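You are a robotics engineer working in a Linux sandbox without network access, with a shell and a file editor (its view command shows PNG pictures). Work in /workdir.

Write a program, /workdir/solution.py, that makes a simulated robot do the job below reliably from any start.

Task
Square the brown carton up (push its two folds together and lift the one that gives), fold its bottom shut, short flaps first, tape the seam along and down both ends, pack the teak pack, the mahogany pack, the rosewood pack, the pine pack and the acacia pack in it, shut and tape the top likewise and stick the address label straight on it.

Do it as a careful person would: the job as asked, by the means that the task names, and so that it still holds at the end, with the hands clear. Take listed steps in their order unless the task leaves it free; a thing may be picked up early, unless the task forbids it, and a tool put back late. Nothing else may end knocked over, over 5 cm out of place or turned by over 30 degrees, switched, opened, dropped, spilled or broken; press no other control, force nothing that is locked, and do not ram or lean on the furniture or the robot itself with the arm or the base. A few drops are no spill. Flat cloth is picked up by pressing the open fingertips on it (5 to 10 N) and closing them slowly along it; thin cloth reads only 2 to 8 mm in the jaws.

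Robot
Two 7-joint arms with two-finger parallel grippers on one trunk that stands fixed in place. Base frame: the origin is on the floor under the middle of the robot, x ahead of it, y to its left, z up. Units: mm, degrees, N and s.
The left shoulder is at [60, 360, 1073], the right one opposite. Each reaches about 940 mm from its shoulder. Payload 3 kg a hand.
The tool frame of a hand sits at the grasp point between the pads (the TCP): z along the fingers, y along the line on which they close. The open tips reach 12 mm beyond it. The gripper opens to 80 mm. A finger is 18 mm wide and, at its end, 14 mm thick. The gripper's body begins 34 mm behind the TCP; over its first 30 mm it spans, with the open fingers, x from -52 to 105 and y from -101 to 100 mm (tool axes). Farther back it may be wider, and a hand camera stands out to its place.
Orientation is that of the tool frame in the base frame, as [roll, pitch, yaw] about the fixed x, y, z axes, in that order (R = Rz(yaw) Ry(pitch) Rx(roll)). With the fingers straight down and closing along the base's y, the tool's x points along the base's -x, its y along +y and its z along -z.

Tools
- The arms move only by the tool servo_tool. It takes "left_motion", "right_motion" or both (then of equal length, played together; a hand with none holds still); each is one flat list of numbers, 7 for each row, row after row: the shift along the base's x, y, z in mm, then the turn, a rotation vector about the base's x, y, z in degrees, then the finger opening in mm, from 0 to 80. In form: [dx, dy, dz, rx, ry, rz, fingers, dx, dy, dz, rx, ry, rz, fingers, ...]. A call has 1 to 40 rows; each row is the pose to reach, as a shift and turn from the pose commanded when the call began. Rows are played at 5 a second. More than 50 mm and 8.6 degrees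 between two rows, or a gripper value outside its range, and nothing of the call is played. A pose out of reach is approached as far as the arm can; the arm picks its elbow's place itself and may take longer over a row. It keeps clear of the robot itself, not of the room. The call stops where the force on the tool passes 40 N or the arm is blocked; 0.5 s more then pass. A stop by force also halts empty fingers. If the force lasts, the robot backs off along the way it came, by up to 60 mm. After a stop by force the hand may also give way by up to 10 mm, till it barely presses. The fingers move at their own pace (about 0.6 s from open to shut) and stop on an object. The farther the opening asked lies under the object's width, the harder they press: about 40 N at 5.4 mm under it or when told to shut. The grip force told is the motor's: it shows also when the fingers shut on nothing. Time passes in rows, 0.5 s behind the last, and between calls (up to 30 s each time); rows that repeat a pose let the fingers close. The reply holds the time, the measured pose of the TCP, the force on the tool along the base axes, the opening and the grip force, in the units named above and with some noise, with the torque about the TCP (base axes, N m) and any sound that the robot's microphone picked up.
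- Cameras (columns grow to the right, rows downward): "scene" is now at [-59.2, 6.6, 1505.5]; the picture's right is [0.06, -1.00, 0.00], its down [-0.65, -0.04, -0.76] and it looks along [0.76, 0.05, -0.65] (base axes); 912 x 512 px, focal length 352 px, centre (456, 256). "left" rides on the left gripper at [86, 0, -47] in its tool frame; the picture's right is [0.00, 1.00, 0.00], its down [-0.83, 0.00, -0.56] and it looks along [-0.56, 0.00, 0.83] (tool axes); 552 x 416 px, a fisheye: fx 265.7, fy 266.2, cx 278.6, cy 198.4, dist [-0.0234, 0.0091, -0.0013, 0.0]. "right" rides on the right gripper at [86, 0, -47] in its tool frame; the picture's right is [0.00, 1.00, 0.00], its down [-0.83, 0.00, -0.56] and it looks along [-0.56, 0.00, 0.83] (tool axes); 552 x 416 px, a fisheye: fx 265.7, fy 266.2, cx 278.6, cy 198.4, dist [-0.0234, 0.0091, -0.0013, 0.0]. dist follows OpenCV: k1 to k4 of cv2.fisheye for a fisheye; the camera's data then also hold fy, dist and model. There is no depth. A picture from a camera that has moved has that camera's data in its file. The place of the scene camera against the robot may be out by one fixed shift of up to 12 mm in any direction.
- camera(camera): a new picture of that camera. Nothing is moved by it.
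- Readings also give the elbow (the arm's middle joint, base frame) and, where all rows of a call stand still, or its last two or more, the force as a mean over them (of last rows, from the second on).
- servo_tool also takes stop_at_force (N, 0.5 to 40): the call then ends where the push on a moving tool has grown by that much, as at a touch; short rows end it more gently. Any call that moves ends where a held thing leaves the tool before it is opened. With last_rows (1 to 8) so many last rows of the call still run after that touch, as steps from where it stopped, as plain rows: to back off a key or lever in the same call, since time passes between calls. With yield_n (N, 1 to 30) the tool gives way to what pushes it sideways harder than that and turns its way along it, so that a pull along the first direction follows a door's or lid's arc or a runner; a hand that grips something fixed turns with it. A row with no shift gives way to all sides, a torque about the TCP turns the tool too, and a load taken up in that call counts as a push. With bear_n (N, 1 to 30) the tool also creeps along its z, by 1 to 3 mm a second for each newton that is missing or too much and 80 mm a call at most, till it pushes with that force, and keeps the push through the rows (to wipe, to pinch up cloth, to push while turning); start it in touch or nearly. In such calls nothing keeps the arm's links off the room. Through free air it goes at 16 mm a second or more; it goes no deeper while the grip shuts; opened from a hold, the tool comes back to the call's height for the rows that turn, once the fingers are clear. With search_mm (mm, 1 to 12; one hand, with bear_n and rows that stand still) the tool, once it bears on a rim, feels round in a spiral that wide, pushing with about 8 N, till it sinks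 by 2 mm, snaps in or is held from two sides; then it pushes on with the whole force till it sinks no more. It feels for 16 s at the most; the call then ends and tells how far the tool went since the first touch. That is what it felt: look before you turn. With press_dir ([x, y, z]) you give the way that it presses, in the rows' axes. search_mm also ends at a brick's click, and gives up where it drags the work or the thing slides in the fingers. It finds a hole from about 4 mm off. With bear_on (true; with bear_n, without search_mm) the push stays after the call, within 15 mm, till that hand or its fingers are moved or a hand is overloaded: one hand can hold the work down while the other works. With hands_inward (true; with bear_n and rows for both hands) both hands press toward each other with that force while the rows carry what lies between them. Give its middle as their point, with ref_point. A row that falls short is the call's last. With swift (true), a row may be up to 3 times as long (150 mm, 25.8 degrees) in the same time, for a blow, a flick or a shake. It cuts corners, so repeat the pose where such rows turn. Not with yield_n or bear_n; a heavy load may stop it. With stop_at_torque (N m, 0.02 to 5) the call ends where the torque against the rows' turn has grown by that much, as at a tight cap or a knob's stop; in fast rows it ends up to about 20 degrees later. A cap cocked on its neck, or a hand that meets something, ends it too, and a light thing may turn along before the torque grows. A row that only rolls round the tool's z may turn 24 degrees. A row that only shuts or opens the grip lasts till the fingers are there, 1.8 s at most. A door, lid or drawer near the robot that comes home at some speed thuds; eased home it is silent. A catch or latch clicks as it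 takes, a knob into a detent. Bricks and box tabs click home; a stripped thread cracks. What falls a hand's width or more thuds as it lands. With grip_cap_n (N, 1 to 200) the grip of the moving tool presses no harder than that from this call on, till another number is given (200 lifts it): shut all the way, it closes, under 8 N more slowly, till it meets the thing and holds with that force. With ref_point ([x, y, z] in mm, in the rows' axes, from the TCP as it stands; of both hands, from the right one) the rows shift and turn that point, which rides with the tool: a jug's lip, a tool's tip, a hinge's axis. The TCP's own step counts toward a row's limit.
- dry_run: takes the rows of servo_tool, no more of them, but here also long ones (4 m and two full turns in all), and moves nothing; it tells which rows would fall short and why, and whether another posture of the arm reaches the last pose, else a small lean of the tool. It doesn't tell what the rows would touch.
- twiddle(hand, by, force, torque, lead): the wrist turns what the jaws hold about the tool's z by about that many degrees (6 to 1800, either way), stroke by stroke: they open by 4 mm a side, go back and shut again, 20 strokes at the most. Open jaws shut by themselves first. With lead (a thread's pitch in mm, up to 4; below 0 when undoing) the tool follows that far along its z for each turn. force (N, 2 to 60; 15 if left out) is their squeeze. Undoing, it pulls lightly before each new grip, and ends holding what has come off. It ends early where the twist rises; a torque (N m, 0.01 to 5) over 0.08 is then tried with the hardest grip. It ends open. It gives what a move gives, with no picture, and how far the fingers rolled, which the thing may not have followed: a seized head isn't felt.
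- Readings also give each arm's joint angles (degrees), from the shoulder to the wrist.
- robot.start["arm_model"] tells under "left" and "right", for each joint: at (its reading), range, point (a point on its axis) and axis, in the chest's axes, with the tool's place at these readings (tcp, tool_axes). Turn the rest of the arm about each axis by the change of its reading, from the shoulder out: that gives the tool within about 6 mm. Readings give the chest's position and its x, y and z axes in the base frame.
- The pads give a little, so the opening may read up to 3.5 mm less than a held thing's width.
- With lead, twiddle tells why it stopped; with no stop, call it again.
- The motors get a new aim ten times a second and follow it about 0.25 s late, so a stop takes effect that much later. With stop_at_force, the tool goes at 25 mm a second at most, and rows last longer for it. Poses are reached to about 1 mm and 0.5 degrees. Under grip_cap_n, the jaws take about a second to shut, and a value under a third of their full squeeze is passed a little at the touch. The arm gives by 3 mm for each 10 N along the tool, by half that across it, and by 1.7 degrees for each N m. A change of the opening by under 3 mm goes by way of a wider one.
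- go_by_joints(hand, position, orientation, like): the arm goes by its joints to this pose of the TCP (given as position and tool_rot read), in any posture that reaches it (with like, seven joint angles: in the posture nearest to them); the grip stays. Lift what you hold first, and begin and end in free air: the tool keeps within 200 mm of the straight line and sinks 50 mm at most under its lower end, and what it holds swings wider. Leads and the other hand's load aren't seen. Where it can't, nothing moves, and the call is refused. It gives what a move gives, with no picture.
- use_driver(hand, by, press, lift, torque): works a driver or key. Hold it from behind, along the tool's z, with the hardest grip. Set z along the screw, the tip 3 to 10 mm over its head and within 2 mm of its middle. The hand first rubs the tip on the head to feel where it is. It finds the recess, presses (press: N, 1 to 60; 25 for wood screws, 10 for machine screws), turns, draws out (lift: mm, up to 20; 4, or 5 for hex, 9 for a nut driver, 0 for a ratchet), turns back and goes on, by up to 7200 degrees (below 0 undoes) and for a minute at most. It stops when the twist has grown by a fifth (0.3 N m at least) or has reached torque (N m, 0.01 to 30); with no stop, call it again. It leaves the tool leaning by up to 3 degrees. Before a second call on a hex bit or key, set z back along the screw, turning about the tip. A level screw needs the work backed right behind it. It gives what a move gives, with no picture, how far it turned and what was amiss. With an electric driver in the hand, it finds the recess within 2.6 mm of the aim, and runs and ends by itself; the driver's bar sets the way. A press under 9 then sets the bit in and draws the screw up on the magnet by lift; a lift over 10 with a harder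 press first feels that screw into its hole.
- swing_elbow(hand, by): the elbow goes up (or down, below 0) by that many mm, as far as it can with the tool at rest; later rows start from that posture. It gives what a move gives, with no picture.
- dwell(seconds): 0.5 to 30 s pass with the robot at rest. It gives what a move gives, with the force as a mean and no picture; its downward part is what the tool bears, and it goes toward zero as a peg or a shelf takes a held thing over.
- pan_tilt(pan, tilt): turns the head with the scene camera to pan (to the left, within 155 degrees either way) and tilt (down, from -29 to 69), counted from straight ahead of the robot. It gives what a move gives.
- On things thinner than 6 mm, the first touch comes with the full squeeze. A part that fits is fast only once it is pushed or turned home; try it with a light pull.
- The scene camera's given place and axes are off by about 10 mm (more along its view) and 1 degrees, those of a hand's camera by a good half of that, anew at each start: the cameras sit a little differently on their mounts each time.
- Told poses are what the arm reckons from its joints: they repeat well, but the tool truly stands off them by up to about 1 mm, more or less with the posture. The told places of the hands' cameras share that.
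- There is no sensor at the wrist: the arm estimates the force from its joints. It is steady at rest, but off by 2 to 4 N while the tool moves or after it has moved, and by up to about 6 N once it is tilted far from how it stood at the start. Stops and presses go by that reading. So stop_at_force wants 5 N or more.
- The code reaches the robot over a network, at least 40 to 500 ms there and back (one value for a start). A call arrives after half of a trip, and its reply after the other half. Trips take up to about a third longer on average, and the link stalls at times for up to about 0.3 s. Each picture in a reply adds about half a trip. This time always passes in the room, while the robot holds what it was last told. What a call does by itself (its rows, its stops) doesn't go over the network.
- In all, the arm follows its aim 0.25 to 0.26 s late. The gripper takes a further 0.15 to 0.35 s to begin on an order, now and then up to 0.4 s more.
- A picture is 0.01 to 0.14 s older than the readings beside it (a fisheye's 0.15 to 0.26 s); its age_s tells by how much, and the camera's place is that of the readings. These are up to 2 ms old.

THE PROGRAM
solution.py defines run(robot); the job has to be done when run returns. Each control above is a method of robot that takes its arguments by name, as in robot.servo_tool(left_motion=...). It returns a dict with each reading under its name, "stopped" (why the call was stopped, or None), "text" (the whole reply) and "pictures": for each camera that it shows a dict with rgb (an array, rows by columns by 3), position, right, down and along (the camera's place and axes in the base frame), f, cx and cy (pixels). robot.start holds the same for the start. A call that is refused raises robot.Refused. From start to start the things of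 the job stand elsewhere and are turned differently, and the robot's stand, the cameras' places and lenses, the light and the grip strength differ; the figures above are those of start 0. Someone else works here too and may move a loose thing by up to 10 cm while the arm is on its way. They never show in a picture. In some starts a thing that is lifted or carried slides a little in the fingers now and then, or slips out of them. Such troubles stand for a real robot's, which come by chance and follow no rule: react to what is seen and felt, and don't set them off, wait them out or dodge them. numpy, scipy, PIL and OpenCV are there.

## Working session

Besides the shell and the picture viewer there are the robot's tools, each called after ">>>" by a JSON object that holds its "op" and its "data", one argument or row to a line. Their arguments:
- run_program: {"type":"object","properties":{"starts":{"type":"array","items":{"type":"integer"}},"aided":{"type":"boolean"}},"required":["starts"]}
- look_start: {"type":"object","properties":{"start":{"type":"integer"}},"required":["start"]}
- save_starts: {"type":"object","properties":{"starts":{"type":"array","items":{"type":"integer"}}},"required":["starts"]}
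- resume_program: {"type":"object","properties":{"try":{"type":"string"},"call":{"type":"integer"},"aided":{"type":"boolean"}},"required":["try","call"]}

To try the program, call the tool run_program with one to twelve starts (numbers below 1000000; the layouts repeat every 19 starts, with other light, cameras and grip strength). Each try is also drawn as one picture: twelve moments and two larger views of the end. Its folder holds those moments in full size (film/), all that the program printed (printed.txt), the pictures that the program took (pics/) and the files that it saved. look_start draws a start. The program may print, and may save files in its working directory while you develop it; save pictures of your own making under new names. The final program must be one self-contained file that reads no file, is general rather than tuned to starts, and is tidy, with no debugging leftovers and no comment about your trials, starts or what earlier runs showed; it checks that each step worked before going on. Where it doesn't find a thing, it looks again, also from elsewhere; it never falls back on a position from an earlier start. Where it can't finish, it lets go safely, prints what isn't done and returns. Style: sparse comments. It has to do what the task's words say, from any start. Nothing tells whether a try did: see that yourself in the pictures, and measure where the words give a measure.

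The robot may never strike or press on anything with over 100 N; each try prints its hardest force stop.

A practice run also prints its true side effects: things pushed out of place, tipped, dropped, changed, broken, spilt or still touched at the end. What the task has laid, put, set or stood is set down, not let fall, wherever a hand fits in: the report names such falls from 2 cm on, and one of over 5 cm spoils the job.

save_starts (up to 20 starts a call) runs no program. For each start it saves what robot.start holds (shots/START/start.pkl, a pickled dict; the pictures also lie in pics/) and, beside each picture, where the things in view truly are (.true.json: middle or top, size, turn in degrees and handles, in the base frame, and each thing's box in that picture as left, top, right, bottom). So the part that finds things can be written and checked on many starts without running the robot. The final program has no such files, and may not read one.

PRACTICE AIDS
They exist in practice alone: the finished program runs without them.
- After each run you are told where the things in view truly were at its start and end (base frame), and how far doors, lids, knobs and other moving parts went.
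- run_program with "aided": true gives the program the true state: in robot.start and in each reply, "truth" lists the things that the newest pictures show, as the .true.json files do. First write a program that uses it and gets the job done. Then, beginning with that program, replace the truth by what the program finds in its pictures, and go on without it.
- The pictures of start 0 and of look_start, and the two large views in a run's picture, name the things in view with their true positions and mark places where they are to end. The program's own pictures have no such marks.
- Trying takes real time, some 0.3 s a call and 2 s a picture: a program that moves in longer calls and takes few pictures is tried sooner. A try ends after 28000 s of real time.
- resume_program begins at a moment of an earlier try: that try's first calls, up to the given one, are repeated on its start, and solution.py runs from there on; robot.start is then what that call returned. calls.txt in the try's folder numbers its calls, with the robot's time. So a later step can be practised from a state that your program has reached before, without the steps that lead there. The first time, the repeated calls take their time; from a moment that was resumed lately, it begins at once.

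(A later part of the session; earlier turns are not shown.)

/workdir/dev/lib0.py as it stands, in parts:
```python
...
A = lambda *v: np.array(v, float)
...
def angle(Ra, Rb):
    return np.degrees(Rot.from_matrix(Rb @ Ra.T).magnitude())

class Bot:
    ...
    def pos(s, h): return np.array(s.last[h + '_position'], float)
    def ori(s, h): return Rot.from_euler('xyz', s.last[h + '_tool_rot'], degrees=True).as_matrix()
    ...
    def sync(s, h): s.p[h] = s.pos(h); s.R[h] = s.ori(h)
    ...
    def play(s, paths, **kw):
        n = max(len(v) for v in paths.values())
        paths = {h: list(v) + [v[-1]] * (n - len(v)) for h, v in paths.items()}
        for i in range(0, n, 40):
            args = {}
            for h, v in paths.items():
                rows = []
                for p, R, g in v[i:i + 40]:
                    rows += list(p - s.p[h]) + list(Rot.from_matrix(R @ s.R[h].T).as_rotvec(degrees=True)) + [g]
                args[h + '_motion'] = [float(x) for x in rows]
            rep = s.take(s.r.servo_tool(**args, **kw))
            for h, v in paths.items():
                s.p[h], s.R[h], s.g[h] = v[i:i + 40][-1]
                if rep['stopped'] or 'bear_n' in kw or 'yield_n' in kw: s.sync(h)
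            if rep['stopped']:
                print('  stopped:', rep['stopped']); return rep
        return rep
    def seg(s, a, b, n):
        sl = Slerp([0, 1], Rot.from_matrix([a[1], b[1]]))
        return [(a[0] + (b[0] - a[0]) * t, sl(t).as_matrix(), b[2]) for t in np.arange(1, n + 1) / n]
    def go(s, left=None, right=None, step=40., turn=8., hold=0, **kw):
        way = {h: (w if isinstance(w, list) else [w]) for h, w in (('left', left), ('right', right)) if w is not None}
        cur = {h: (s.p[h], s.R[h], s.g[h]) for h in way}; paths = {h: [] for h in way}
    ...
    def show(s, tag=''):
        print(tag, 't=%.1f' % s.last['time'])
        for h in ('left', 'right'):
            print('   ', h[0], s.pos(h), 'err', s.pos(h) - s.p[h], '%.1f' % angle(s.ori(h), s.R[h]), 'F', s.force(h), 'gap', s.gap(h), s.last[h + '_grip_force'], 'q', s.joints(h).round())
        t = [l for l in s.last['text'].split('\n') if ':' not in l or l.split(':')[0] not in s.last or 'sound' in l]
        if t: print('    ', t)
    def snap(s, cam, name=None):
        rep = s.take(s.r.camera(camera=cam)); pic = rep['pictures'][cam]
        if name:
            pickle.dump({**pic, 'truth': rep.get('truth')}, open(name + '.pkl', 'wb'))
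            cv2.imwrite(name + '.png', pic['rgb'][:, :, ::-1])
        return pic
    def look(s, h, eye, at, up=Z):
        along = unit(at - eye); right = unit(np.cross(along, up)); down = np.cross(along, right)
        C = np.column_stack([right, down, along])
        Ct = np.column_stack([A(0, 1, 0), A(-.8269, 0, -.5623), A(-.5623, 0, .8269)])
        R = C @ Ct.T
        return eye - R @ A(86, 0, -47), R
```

View /workdir/runs/002_start6/pics/000_scene.png

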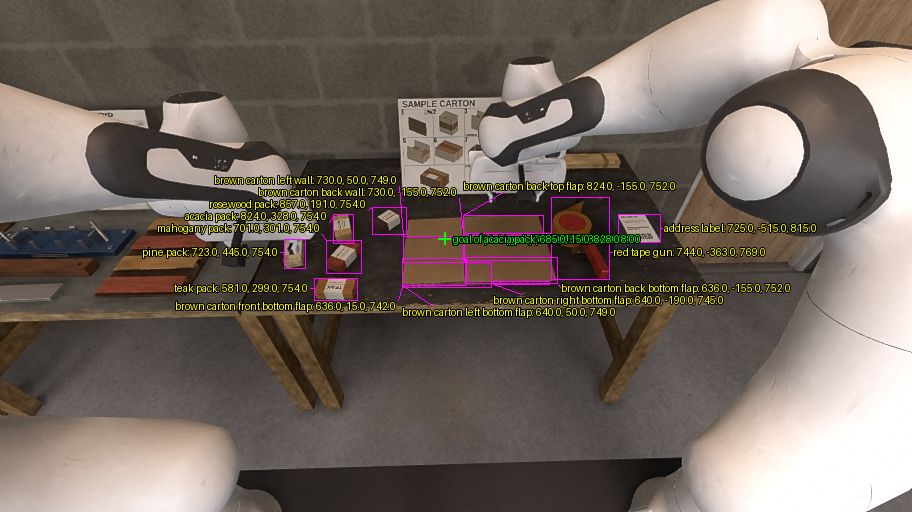

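>>> {"op": "run_program", "data": {
  "starts": [6],
  "aided": true
}}

```text
start 6: the program ran to its end; ended at 17 s after 20 calls; force stops 0; side effects: none; picture: runs/003_start6/film.png
truly, at the start (base frame, mm): brown carton middle [730.0, 15.0, 742.0], turned -90.0 degrees; teak pack middle [581.0, 299.0, 754.0], turned 86.0 degrees; brown carton inside top [685.0, 15.0, 828.0], turned -90.0 degrees; mahogany pack middle [701.0, 301.0, 754.0], turned -25.0 degrees; rosewood pack middle [857.0, 191.0, 754.0], turned 138.0 degrees; pine pack middle [723.0, 445.0, 754.0], turned -167.0 degrees; acacia pack middle [824.0, 328.0, 754.0], turned 15.0 degrees; address label middle [725.0, -515.0, 815.0], turned -90.0 degrees; brown carton back bottom flap middle [636.0, -155.0, 752.0], turned to 0.0 degrees (shut 90.0, open 0.0); brown carton right bottom flap middle [640.0, -190.0, 745.0], turned to -0.0 degrees (shut 90.0, open 0.0); brown carton back wall middle [730.0, -155.0, 752.0], turned to 178.0 degrees (shut 90.0, open 0.0); brown carton front bottom flap middle [636.0, 15.0, 742.0], turned to 0.0 degrees (shut 90.0, open 0.0); brown carton left bottom flap middle [640.0, 50.0, 749.0], turned to 0.0 degrees (shut 90.0, open 0.0); brown carton back top flap middle [824.0, -155.0, 752.0], turned to 0.0 degrees (shut 90.0, open 0.0); brown carton left wall middle [730.0, 50.0, 749.0], turned to 2.0 degrees (shut 90.0, open 0.0); red tape gun middle [744.0, -363.0, 769.0], turned 5.0 degrees
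truly, at the end (base frame, mm): brown carton middle [730.0, 15.0, 742.0], turned -90.0 degrees; teak pack middle [581.0, 299.0, 754.0], turned 86.0 degrees; brown carton inside top [685.0, 15.0, 828.0], turned -90.0 degrees; mahogany pack middle [701.0, 301.0, 754.0], turned -25.0 degrees; rosewood pack middle [857.0, 191.0, 754.0], turned 138.0 degrees; pine pack middle [723.0, 445.0, 754.0], turned -167.0 degrees; acacia pack middle [824.0, 328.0, 754.0], turned 15.0 degrees; address label middle [725.0, -515.0, 815.0], turned -90.0 degrees; leaflet middle [1099.0, -50.0, 873.0], turned -90.0 degrees; brown carton back top flap middle [824.0, -155.0, 752.0], turned to 0.0 degrees (shut 90.0, open 0.0); brown carton front top flap middle [824.0, 15.0, 742.0], turned to 0.0 degrees (shut 90.0, open 0.0); brown carton left top flap middle [820.0, 50.0, 749.0], turned to 0.0 degrees (shut 90.0, open 0.0); brown carton back wall middle [730.0, -155.0, 752.0], turned to 178.0 degrees (shut 90.0, open 0.0); brown carton left wall middle [730.0, 50.0, 749.0], turned to 2.0 degrees (shut 90.0, open 0.0)
truly, parts that move: brown carton back bottom flap turns from 90 (shut) to 0 (open) degrees: 0 at the start, 0 to 0 on the way, 0 at the end; brown carton right bottom flap turns from 90 (shut) to 0 (open) degrees: -0 at the start, -0 to -0 on the way, -0 at the end; brown carton back wall turns from 90 (shut) to 0 (open) degrees: 178 at the start, 178 to 178 on the way, 178 at the end; brown carton front bottom flap turns from 90 (shut) to 0 (open) degrees: 0 at the start, 0 to 0 on the way, 0 at the end; brown carton left bottom flap turns from 90 (shut) to 0 (open) degrees: 0 at the start, 0 to 0 on the way, 0 at the end; brown carton back top flap turns from 90 (shut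) to 0 (open) degrees: 0 at the start, 0 to 0 on the way, 0 at the end; brown carton left wall turns from 90 (shut) to 0 (open) degrees: 2 at the start, 2 to 2 on the way, 2 at the end; brown carton front top flap turns from 90 (shut) to 0 (open) degrees: 0 at the start, 0 to 0 on the way, 0 at the end
, "left joints allow a turn about the tool's z of", "right joints allow a turn about the tool's z of", 'chest position', 'chest axes', 'head pan, tilt', 'truth', 'pictures']
0 t=7.4
    l [ 450.   500.1 1100. ] err [0.  0.1 0. ] 0.1 F [ 0.2 -1.  -1. ] gap 80.0 0.1 q [ -6. -25. -12. 140.  -6.  65. -15.]
    r [ 818.1  -39.5 1005.1] err [0.2 0.5 0.3] 0.3 F [ 0.1 -0.9 -0.5] gap 80.0 0.0 q [ 24.  41.  -1.  77. -22.  34.  39.]
1 t=9.6
    l [ 450.   500.1 1100. ] err [0.  0.1 0. ] 0.1 F [-0.3  0.2 -0.8] gap 80.0 0.1 q [ -6. -25. -12. 140.  -6.  65. -15.]
    r [ 904.3  -40.4 1050.3] err [-22.1  -0.4 102.6] 1.3 F [ 0.5 -2.7 -0.4] gap 80.0 0.0 q [ 23.  69.   0.  25. -18.  52.  30.]
2 t=10.9
    l [ 450.   500.1 1100. ] err [0.  0.1 0. ] 0.1 F [ 0.2  0.7 -1. ] gap 80.0 0.1 q [ -6. -25. -12. 140.  -6.  65. -15.]
    r [ 901.7  -41.3 1072.6] err [-23.8  68.7 200.4] 3.9 F [ 0.7 -0.6 -1.4] gap 80.0 0.0 q [ 24.  66.  -3.  27. -15.  52.  29.]
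3 t=11.9
    l [ 449.8  500.1 1100. ] err [-0.2  0.1  0. ] 0.1 F [-0.1  0.7 -1.2] gap 80.0 0.0 q [ -6. -25. -12. 140.  -6.  65. -15.]
    r [ 900.8  -43.2 1084.6] err [-24.7 -73.2 212.4] 3.5 F [-0.5 -1.6 -1.1] gap 80.0 0.0 q [ 25.  63.  -6.  30. -12.  51.  28.]
4 t=12.9
    l [ 450.1  500.  1099.8] err [ 0.1  0.  -0.2] 0.1 F [ 0.2  1.1 -0.3] gap 80.0 0.0 q [ -6. -25. -12. 140.  -6.  65. -15.]
    r [ 899.4  -44.2 1095.5] err [141.3 318.8 144.4] 63.1 F [ 0.1 -1.6 -1. ] gap 80.0 0.1 q [ 25.  64.  -7.  28. -10.  53.  27.]
5 t=13.9
    l [ 450.   500.1 1100. ] err [0.  0.1 0. ] 0.1 F [ 0.3  0.6 -0.9] gap 80.0 0.0 q [ -6. -25. -12. 140.  -6.  65. -15.]
    r [ 897.3  -44.4 1105.2] err [ 75.6 318.6 231.3] 60.4 F [ 0.9 -2.   0. ] gap 80.0 0.0 q [ 25.  63.  -7.  29. -10.  54.  27.]
6 t=14.9
    l [ 450.   500.1 1100. ] err [0.  0.1 0. ] 0.1 F [-0.2  0.5 -0.4] gap 80.0 0.0 q [ -6. -25. -12. 140.  -6.  65. -15.]
    r [ 894.8  -45.9 1117.5] err [151.2 469.1 202.1] 58.9 F [-0.1 -0.8 -0.9] gap 80.0 0.0 q [ 25.  60.  -7.  32. -10.  53.  27.]
7 t=15.9
    l [ 450.   500.1 1100. ] err [0.  0.1 0. ] 0.1 F [ 0.2  0.2 -0.5] gap 80.0 0.0 q [ -6. -25. -12. 140.  -6.  65. -15.]
    r [ 892.6  -46.3 1126.3] err [234.6 468.7 244.1] 8.0 F [-0.6 -2.4 -0.4] gap 80.0 0.0 q [ 25.  59.  -7.  31. -10.  54.  26.]
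8 t=17.0
    l [ 450.1  500.1 1100. ] err [0.1 0.1 0. ] 0.1 F [-0.2 -0.7 -0.1] gap 80.0 0.0 q [ -6. -25. -12. 140.  -6.  65. -15.]
    r [ 891.3  -47.5 1138. ] err [293.9  52.5 299.2] 16.1 F [ 1.3 -1.7 -2.4] gap 80.0 0.1 q [25. 62. -7. 26. -9. 57. 26.]
```

```bash
cd /workdir; ls -R runs/003_start6 | head -80; cat runs/003_start6/calls.txt | cut -c1-250; head -c 5000 runs/003_start6/printed.txt | tail -c 2500
```

```text
runs/003_start6:
calls.txt
film
film.png
pics
printed.txt
s0.pkl
s0.png
solution.py
v0.pkl
v0.png
v1.pkl
v1.png
v2.pkl
v2.png
v3.pkl
v3.png
v4.pkl
v4.png
v5.pkl
v5.png
v6.pkl
v6.png
v7.pkl
v7.png
v8.pkl
v8.png

runs/003_start6/film:
00_0s.png
01_0s.png
02_3s.png
03_3s.png
04_3s.png
05_10s.png
06_10s.png
07_15s.png
08_15s.png
09_15s.png
10_17s.png
11_17s.png

runs/003_start6/pics:
000_left.json
000_left.png
000_right.json
000_right.png
000_scene.json
000_scene.png
002_scene.json
002_scene.png
004_right.json
004_right.png
007_right.json
007_right.png
009_right.json
009_right.png
011_right.json
011_right.png
013_right.json
013_right.png
015_right.json
015_right.png
018_right.json
018_right.png
020_right.json
020_right.png
022_right.json
022_right.png
1 2.8 s servo_tool
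2 2.9 s camera
3 7.4 s servo_tool
4 7.5 s camera
5 9.6 s servo_tool
6 9.7 s camera
7 10.9 s servo_tool
8 11.0 s camera
9 11.9 s servo_tool
10 12.0 s camera
11 12.9 s servo_tool
12 13.0 s camera
13 13.9 s servo_tool
14 14.0 s camera
15 14.9 s servo_tool
16 15.0 s camera
17 15.9 s servo_tool
18 16.1 s camera
19 17.0 s servo_tool
20 17.1 s camera
s': [-1.0, 0.0, 0.0], 'pivot': [730.0, -35.0, 750.0], 'now': 2.0, 'shut_open': [90.0, 0.0]}, {'name': 'red tape gun', 'centre': [744.0, -363.0, 769.0], 'size': [307.0, 125.0, 58.0], 'yaw': 5.0, 'tilt': 0, 'foot_top_z': [740.0, 798.0], 'handles': [[652.0, -388.0, 769.0]]}]
['stopped', 'text', 'time', 'left_position', 'left_tool_rot', 'left_contact_force', 'left_torque', 'left_finger_gap', 'left_grip_force', 'left_joint angles', 'left_elbow', 'right_position', 'right_tool_rot', 'right_contact_force', 'right_torque', 'right_finger_gap', 'right_grip_force', 'right_joint angles', 'right_elbow', 'chest position', 'chest axes', 'head pan, tilt', 'truth', 'pictures', 'arm_model']
time: 2.8
left_position: [450.2, 499.9, 1099.6]
left_tool_rot: [179.9, 0.0, 179.8]
left_contact_force: [-0.1, -0.4, -2.1]
left_torque: [-0.06, -0.17, 0.15]
left_finger_gap: 80.0
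left_grip_force: 0.0
left_joint angles: [-6.3, -25.2, -12.2, 139.6, -5.7, 65.2, -15.1]
left_elbow: [-3.1, 370.9, 1393.0]
right_position: [449.7, -500.4, 1100.1]
right_tool_rot: [179.8, 0.1, -179.9]
right_contact_force: [2.5, -0.2, -0.4]
right_torque: [0.05, 0.34, 0.02]
right_finger_gap: 80.0
right_grip_force: 0.0
right_joint angles: [-3.4, -25.6, -15.0, 139.6, -6.8, 65.3, -14.1]
right_elbow: [-6.0, -377.1, 1391.9]
left joints allow a turn about the tool's z of: [240.0, -190.0]
right joints allow a turn about the tool's z of: [140.0, -240.0]
chest position: [0.2, 0.0, 1073.1]
chest axes: [[1.0, 0.0, -0.0001], [0.0, 1.0, 0.0], [0.0001, 0.0, 1.0]]
head pan, tilt: [-1.4, 44.6] [] ['stopped', 'text', 'time', 'left_position', 'left_tool_rot', 'left_contact_force', 'left_torque', 'left_finger_gap', 'left_grip_force', 'left_joint angles', 'left_elbow', 'right_position', 'right_tool_rot', 'right_contact_force', 'right_torque', 'right_finger_gap', 'right_grip_force', 'right_joint angles', 'right_elbow', "left joints allow a turn about the tool's z of", "right joints allow a turn about the tool's z of", 'chest position', 'chest axes', 'head pan, tilt', 'truth', 'pictures']
0 t=7.4
    l [ 450.   500.1 1100. ] err [0.  0.1 0. ] 0.1 F [ 0.2 -1.  -1. ] gap 80.0 0.1 q [ -6. -25. -12. 140.  -6.  65. -15.]
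    r [ 818.1  -39.5 1005.1] err [0.2 0.5 0.3] 0.3 F [ 0.1 -0.9 -0.5] gap 80.0 0.0 q [ 24.  41.  -1.  77. -22.  34.  39.]
1 t=9.6
    l [ 450.   500.1 1100. ] err [0.  0.1 0. ] 0.1 F [-0.3  0.2 -0.8] gap 80.0 0.1 q [ -6. -25. -12. 140.  -6.  65. -15.]
    r [ 904.3  -40.4 1050.3] err [-22.1  -0.4 102.6] 1.3 F [ 0.5 -2.7 -0.4] ga
```

View /workdir/runs/003_start6/film.png

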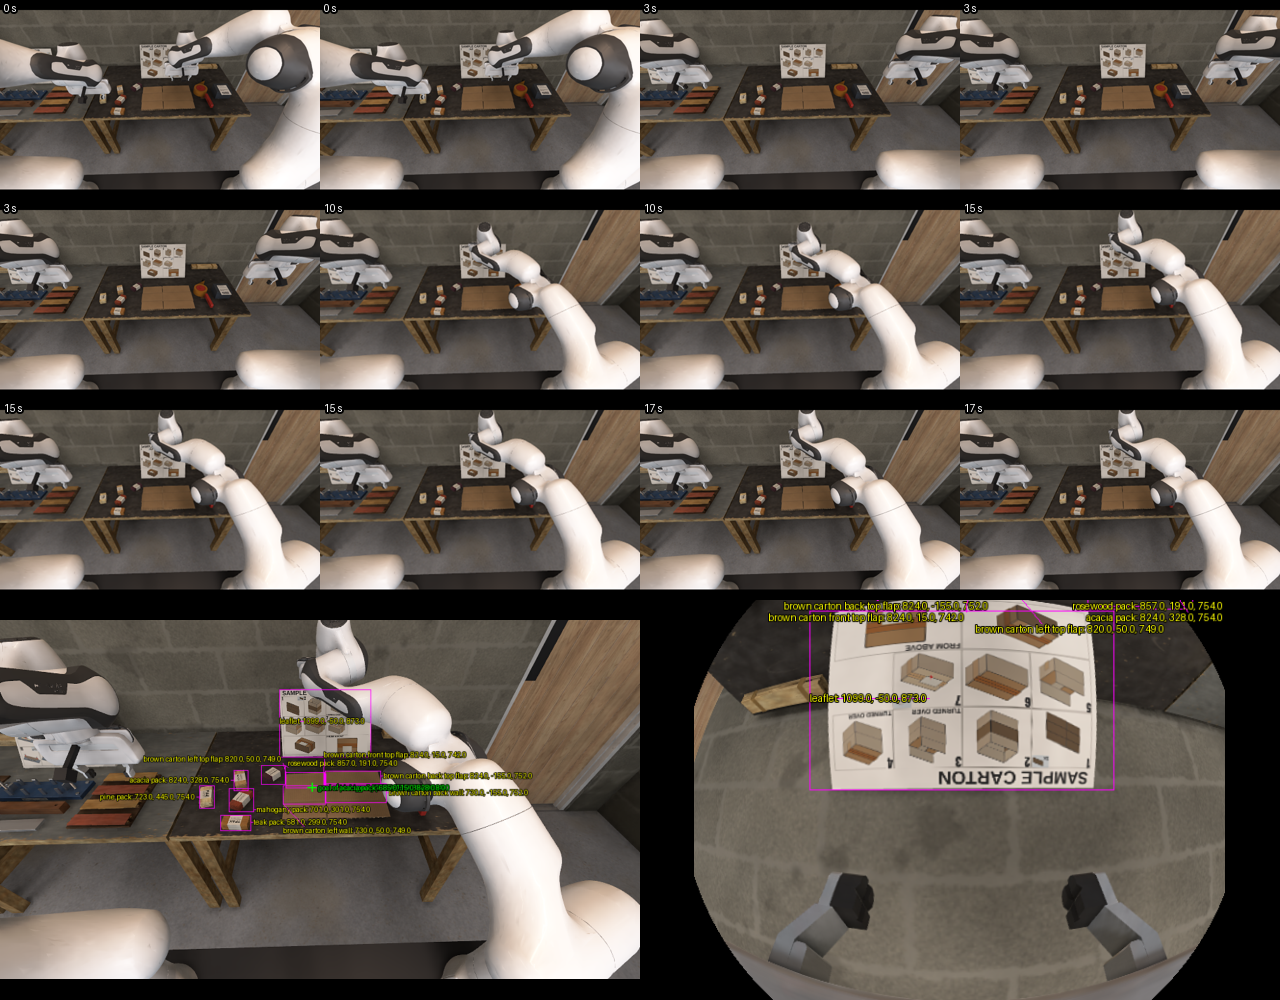

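```bash
cd /workdir; cat > dev/mont.py <<'EOF'
import sys
from PIL import Image, ImageDraw
# usage: mont.py out cols scale rot files...
out,cols,sc,ro=sys.argv[1],int(sys.argv[2]),float(sys.argv[3]),int(sys.argv[4])
ims=[]
for f in sys.argv[5:]:
    crop=None
    if '@' in f: f,c=f.split('@'); crop=tuple(map(int,c.split(',')))
    im=Image.open(f).convert('RGB')
    if crop: im=im.crop(crop)
    if ro: im=im.rotate(ro,expand=True)
    im=im.resize((int(im.width*sc),int(im.height*sc)),Image.LANCZOS)
    ImageDraw.Draw(im).text((4,4),f.split('/')[-1],fill=(255,255,0)); ims.append(im)
w=max(i.width for i in ims);h=max(i.height for i in ims)
W=Image.new('RGB',(w*cols,h*((len(ims)+cols-1)//cols)))
for k,i in enumerate(ims): W.paste(i,((k%cols)*w,(k//cols)*h))
W.save(out)
EOF
python3 dev/mont.py pics/m.png 2 1.6 180 runs/003_start6/v0.png runs/003_start6/v1.png; python3 -c "
from PIL import Image
print(Image.open('runs/003_start6/film/00_0s.png').size)"
```

```text
(640, 400)
```

View /workdir/pics/m.png

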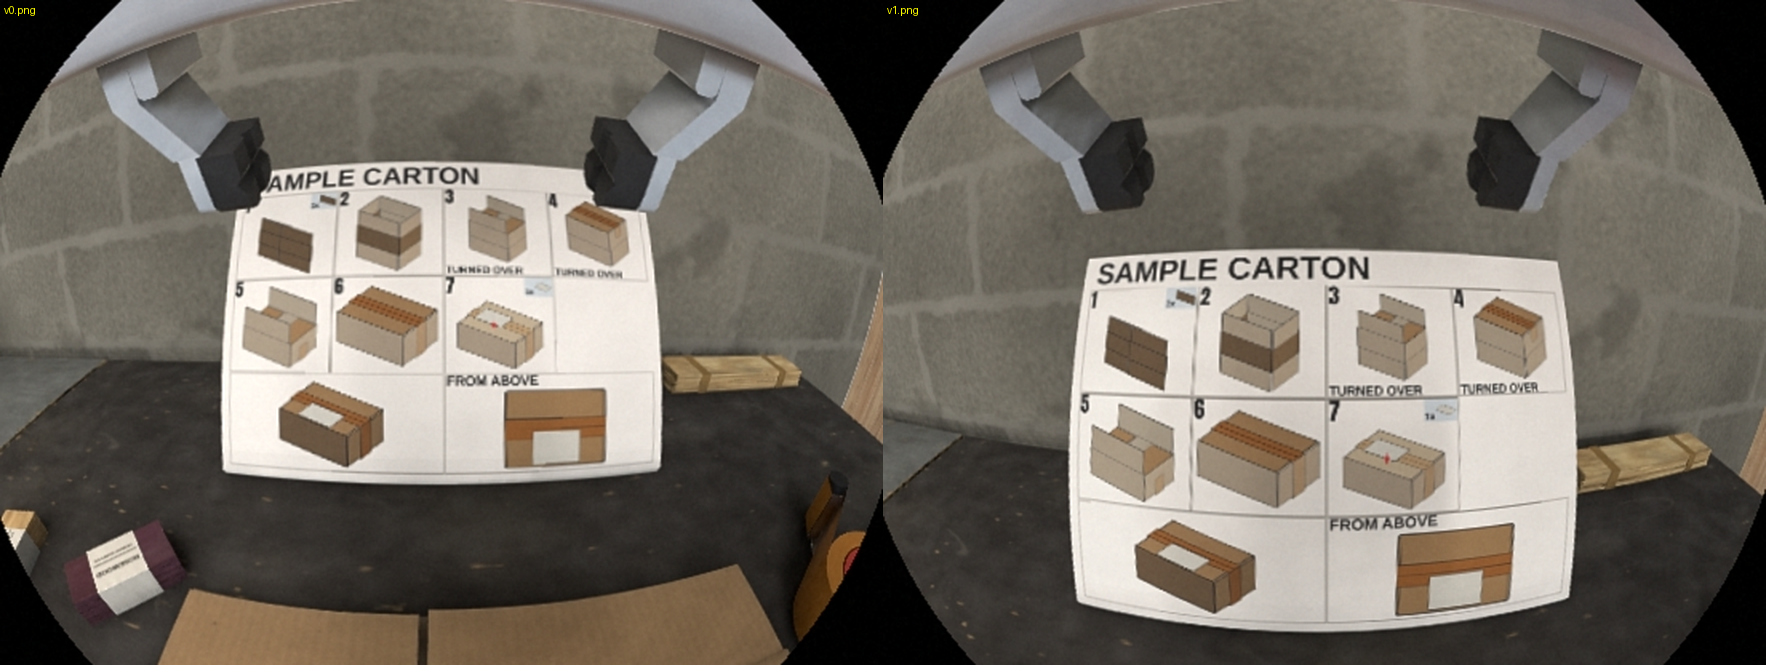

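```bash
cd /workdir/dev && python3 - <<'EOF'
s=open('lib0.py').read()
s=s.replace("""            if rep['stopped']:
                print('  stopped:', rep['stopped']); return rep
""","""            if rep['stopped']:
                print('  stopped:', rep['stopped']); return rep
            off = [h for h in paths if np.linalg.norm(s.pos(h) - s.p[h]) > 15 or angle(s.ori(h), s.R[h]) > 8]
            if off:
                print('  fell short', off, rep['text'][-300:])
                for h in paths: s.sync(h)
                rep['stopped'] = 'short'; return rep
""")
open('lib0.py','w').write(s)
EOF
cat > e1.py <<'EOF'
def run(robot):
    b = Bot(robot)
    r = b.go(left=(A(450,500,1100),), right=(A(550,-400,1050),))
    V=[(A(720,-363,1000),A(760,-363,760),-X),(A(760,-350,920),A(820,-350,760),-X),(A(640,-363,930),A(700,-363,760),-X),
       (A(740,-200,860),A(770,-350,770),-Z),(A(820,-220,850),A(840,-350,770),-Z),(A(560,-300,850),A(760,-340,770),-Z),
       (A(660,-515,990),A(725,-515,800),-X),(A(560,-515,880),A(725,-515,800),-Z),(A(680,-380,900),A(725,-515,800),-Z),(A(480,-50,790),A(650,-50,750),-Z),(A(480,-250,800),A(650,-250,750),-Z),
       (A(800,-470,900),A(830,-350,770),-Z)]
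    for i,(eye,at,up) in enumerate(V):
        p,R=b.look('right',eye,at,up=up)
        b.go(right=[(A(*b.p['right'][:2],1000),),(A(*p[:2],1000),R),(p,R)])
        b.show(i); b.snap('right','v%d'%i)
        if i==6: print(b.last['truth'])
EOF
cat lib0.py e1.py > ../solution.py
```

```text
(no output)
```

>>> {"op": "run_program", "data": {
  "starts": [6],
  "aided": true
}}

```text
start 6: the program ran to its end; ended at 48 s after 25 calls; force stops 0; side effects: none; picture: runs/004_start6/film.png
truly, at the start (base frame, mm): brown carton middle [730.0, 15.0, 742.0], turned -90.0 degrees; teak pack middle [581.0, 299.0, 754.0], turned 86.0 degrees; brown carton inside top [685.0, 15.0, 828.0], turned -90.0 degrees; mahogany pack middle [701.0, 301.0, 754.0], turned -25.0 degrees; rosewood pack middle [857.0, 191.0, 754.0], turned 138.0 degrees; pine pack middle [723.0, 445.0, 754.0], turned -167.0 degrees; acacia pack middle [824.0, 328.0, 754.0], turned 15.0 degrees; address label middle [725.0, -515.0, 815.0], turned -90.0 degrees; brown carton back bottom flap middle [636.0, -155.0, 752.0], turned to 0.0 degrees (shut 90.0, open 0.0); brown carton right bottom flap middle [640.0, -190.0, 745.0], turned to -0.0 degrees (shut 90.0, open 0.0); brown carton back wall middle [730.0, -155.0, 752.0], turned to 178.0 degrees (shut 90.0, open 0.0); brown carton front bottom flap middle [636.0, 15.0, 742.0], turned to 0.0 degrees (shut 90.0, open 0.0); brown carton left bottom flap middle [640.0, 50.0, 749.0], turned to 0.0 degrees (shut 90.0, open 0.0); brown carton back top flap middle [824.0, -155.0, 752.0], turned to 0.0 degrees (shut 90.0, open 0.0); brown carton left wall middle [730.0, 50.0, 749.0], turned to 2.0 degrees (shut 90.0, open 0.0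); red tape gun middle [744.0, -363.0, 769.0], turned 5.0 degrees
truly, at the end (base frame, mm): brown carton middle [730.0, 15.0, 742.0], turned -90.0 degrees; teak pack middle [581.0, 299.0, 754.0], turned 86.0 degrees; brown carton inside top [685.0, 15.0, 828.0], turned -90.0 degrees; mahogany pack middle [701.0, 301.0, 754.0], turned -25.0 degrees; rosewood pack middle [857.0, 191.0, 754.0], turned 138.0 degrees; pine pack middle [723.0, 445.0, 754.0], turned -167.0 degrees; acacia pack middle [824.0, 328.0, 754.0], turned 15.0 degrees; address label middle [725.0, -515.0, 815.0], turned -90.0 degrees; red tape gun middle [744.0, -363.0, 769.0], turned 5.0 degrees; label feeder middle [751.0, -515.0, 777.0], turned -90.0 degrees; brown carton right top flap middle [820.0, -190.0, 745.0], turned to -0.0 degrees (shut 90.0, open 0.0); brown carton right wall middle [730.0, -190.0, 745.0], turned to 2.0 degrees (shut 90.0, open 0.0); brown carton back top flap middle [824.0, -155.0, 752.0], turned to 0.0 degrees (shut 90.0, open 0.0); brown carton back wall middle [730.0, -155.0, 752.0], turned to 178.0 degrees (shut 90.0, open 0.0); brown carton right bottom flap middle [640.0, -190.0, 745.0], turned to -0.0 degrees (shut 90.0, open 0.0); brown carton back bottom flap middle [636.0, -155.0, 752.0], turned to 0.0 degrees (shut 90.0, open 0.0)
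truly, parts that move: brown carton back bottom flap turns from 90 (shut) to 0 (open) degrees: 0 at the start, 0 to 0 on the way, 0 at the end; brown carton right bottom flap turns from 90 (shut) to 0 (open) degrees: -0 at the start, -0 to -0 on the way, -0 at the end; brown carton back wall turns from 90 (shut) to 0 (open) degrees: 178 at the start, 178 to 178 on the way, 178 at the end; brown carton front bottom flap turns from 90 (shut) to 0 (open) degrees: 0 at the start, 0 to 0 on the way, 0 at the end; brown carton left bottom flap turns from 90 (shut) to 0 (open) degrees: 0 at the start, 0 to 0 on the way, 0 at the end; brown carton back top flap turns from 90 (shut) to 0 (open) degrees: 0 at the start, 0 to 0 on the way, 0 at the end; brown carton left wall turns from 90 (shut) to 0 (open) degrees: 2 at the start, 2 to 2 on the way, 2 at the end; brown carton right wall turns from 90 (shut) to 0 (open) degrees: 2 at the start, 2 to 2 on the way, 2 at the end
, 'centre': [744.0, -363.0, 769.0], 'size': [307.0, 125.0, 58.0], 'yaw': 5.0, 'tilt': 0, 'foot_top_z': [740.0, 798.0], 'handles': [[652.0, -388.0, 769.0]]}, {'name': 'brown carton right wall', 'centre': [730.0, -190.0, 745.0], 'moves': 'turns', 'axis': [-1.0, 0.0, 0.0], 'pivot': [730.0, -105.0, 743.0], 'now': 2.0, 'shut_open': [90.0, 0.0]}, {'name': 'brown carton right bottom flap', 'centre': [640.0, -190.0, 745.0], 'handles': [[605.0, -163.0, 744.0]], 'moves': 'turns', 'axis': [0.0, 1.0, -0.03], 'pivot': [683.0, -190.0, 745.0], 'now': -0.0, 'shut_open': [90.0, 0.0]}, {'name': 'brown carton back wall', 'centre': [730.0, -155.0, 752.0], 'moves': 'turns', 'axis': [-1.0, 0.0, 0.0], 'pivot': [730.0, -275.0, 750.0], 'now': 178.0, 'shut_open': [90.0, 0.0]}, {'name': 'brown carton back top flap', 'centre': [824.0,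 -155.0, 752.0], 'handles': [[859.0, -155.0, 752.0]], 'moves': 'turns', 'axis': [0.0, 1.0, 0.0], 'pivot': [781.0, -155.0, 752.0], 'now': 0.0, 'shut_open': [90.0, 0.0]}, {'name': 'brown carton back bottom flap', 'centre': [636.0, -155.0, 752.0], 'handles': [[601.0, -194.0, 752.0]], 'moves': 'turns', 'axis': [0.0, -1.0, 0.0], 'pivot': [679.0, -155.0, 752.0], 'now': 0.0, 'shut_open': [90.0, 0.0]}]
7 t=26.8
    l [ 449.8  500.4 1099.9] err [-0.2  0.4 -0.1] 0.1 F [ 0.  -0.6 -1.2] gap 80.0 0.1 q [ -6. -25. -12. 140.  -6.  65. -15.]
    r [ 658.2 -514.6  883.4] err [0.2 0.4 1.2] 0.1 F [ 1.  -0.4 -0.7] gap 80.0 0.0 q [-27.  24.  17. 128.  41.  -0. -54.]
8 t=30.8
    l [ 450.   500.2 1100.1] err [0.  0.2 0.1] 0.1 F [ 0.3 -1.3 -1.2] gap 80.0 0.0 q [ -6. -25. -12. 140.  -6.  65. -15.]
    r [ 710.8 -471.4  887.6] err [0.1 0.7 1.2] 0.2 F [ 0.6 -0.7  0.4] gap 80.0 0.0 q [ 14.  32. -23. 109. -13.  34.  78.]
9 t=36.5
    l [ 449.9  500.  1100.2] err [-0.1  0.   0.2] 0.1 F [ 0.6 -0.4 -0.5] gap 80.0 0.1 q [ -6. -25. -12. 140.  -6.  65. -15.]
    r [575.1 -50.2 813.9] err [-0.  -0.2  0.4] 0.3 F [-0.5 -1.9 -0.3] gap 80.0 0.0 q [ 84.  50. -48. 133.   2. -17.  55.]
10 t=42.1
    l [ 450.  500. 1100.] err [0. 0. 0.] 0.1 F [-0.1  0.2 -0.6] gap 80.0 0.1 q [ -6. -25. -12. 140.  -6.  65. -15.]
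    r [ 576.9 -249.4  819.5] err [0.6 0.6 1.2] 0.2 F [-0.3 -0.4 -0.8] gap 80.0 0.1 q [ 119.  -52. -115.  138. -133.   43.  105.]
11 t=47.7
    l [ 449.9  500.  1100. ] err [-0.1  0.   0. ] 0.1 F [-0.2  1.3 -0.3] gap 80.0 0.0 q [ -6. -25. -12. 140.  -6.  65. -15.]
    r [ 822.7 -380.1  869. ] err [0.3 0.2 1.4] 0.3 F [ 1.3 -0.4  1.2] gap 80.0 0.1 q [ 139.  -78. -108.   66.  -63.   74.  -56.]
```

```bash
cd /workdir; R=runs/004_start6; python3 dev/mont.py pics/m.png 2 1.6 180 $R/v[0-5].png;  python3 dev/mont.py pics/m2.png 2 1.6 180 $R/v[6-9].png $R/v1[01].png
```

```text
(no output)
```

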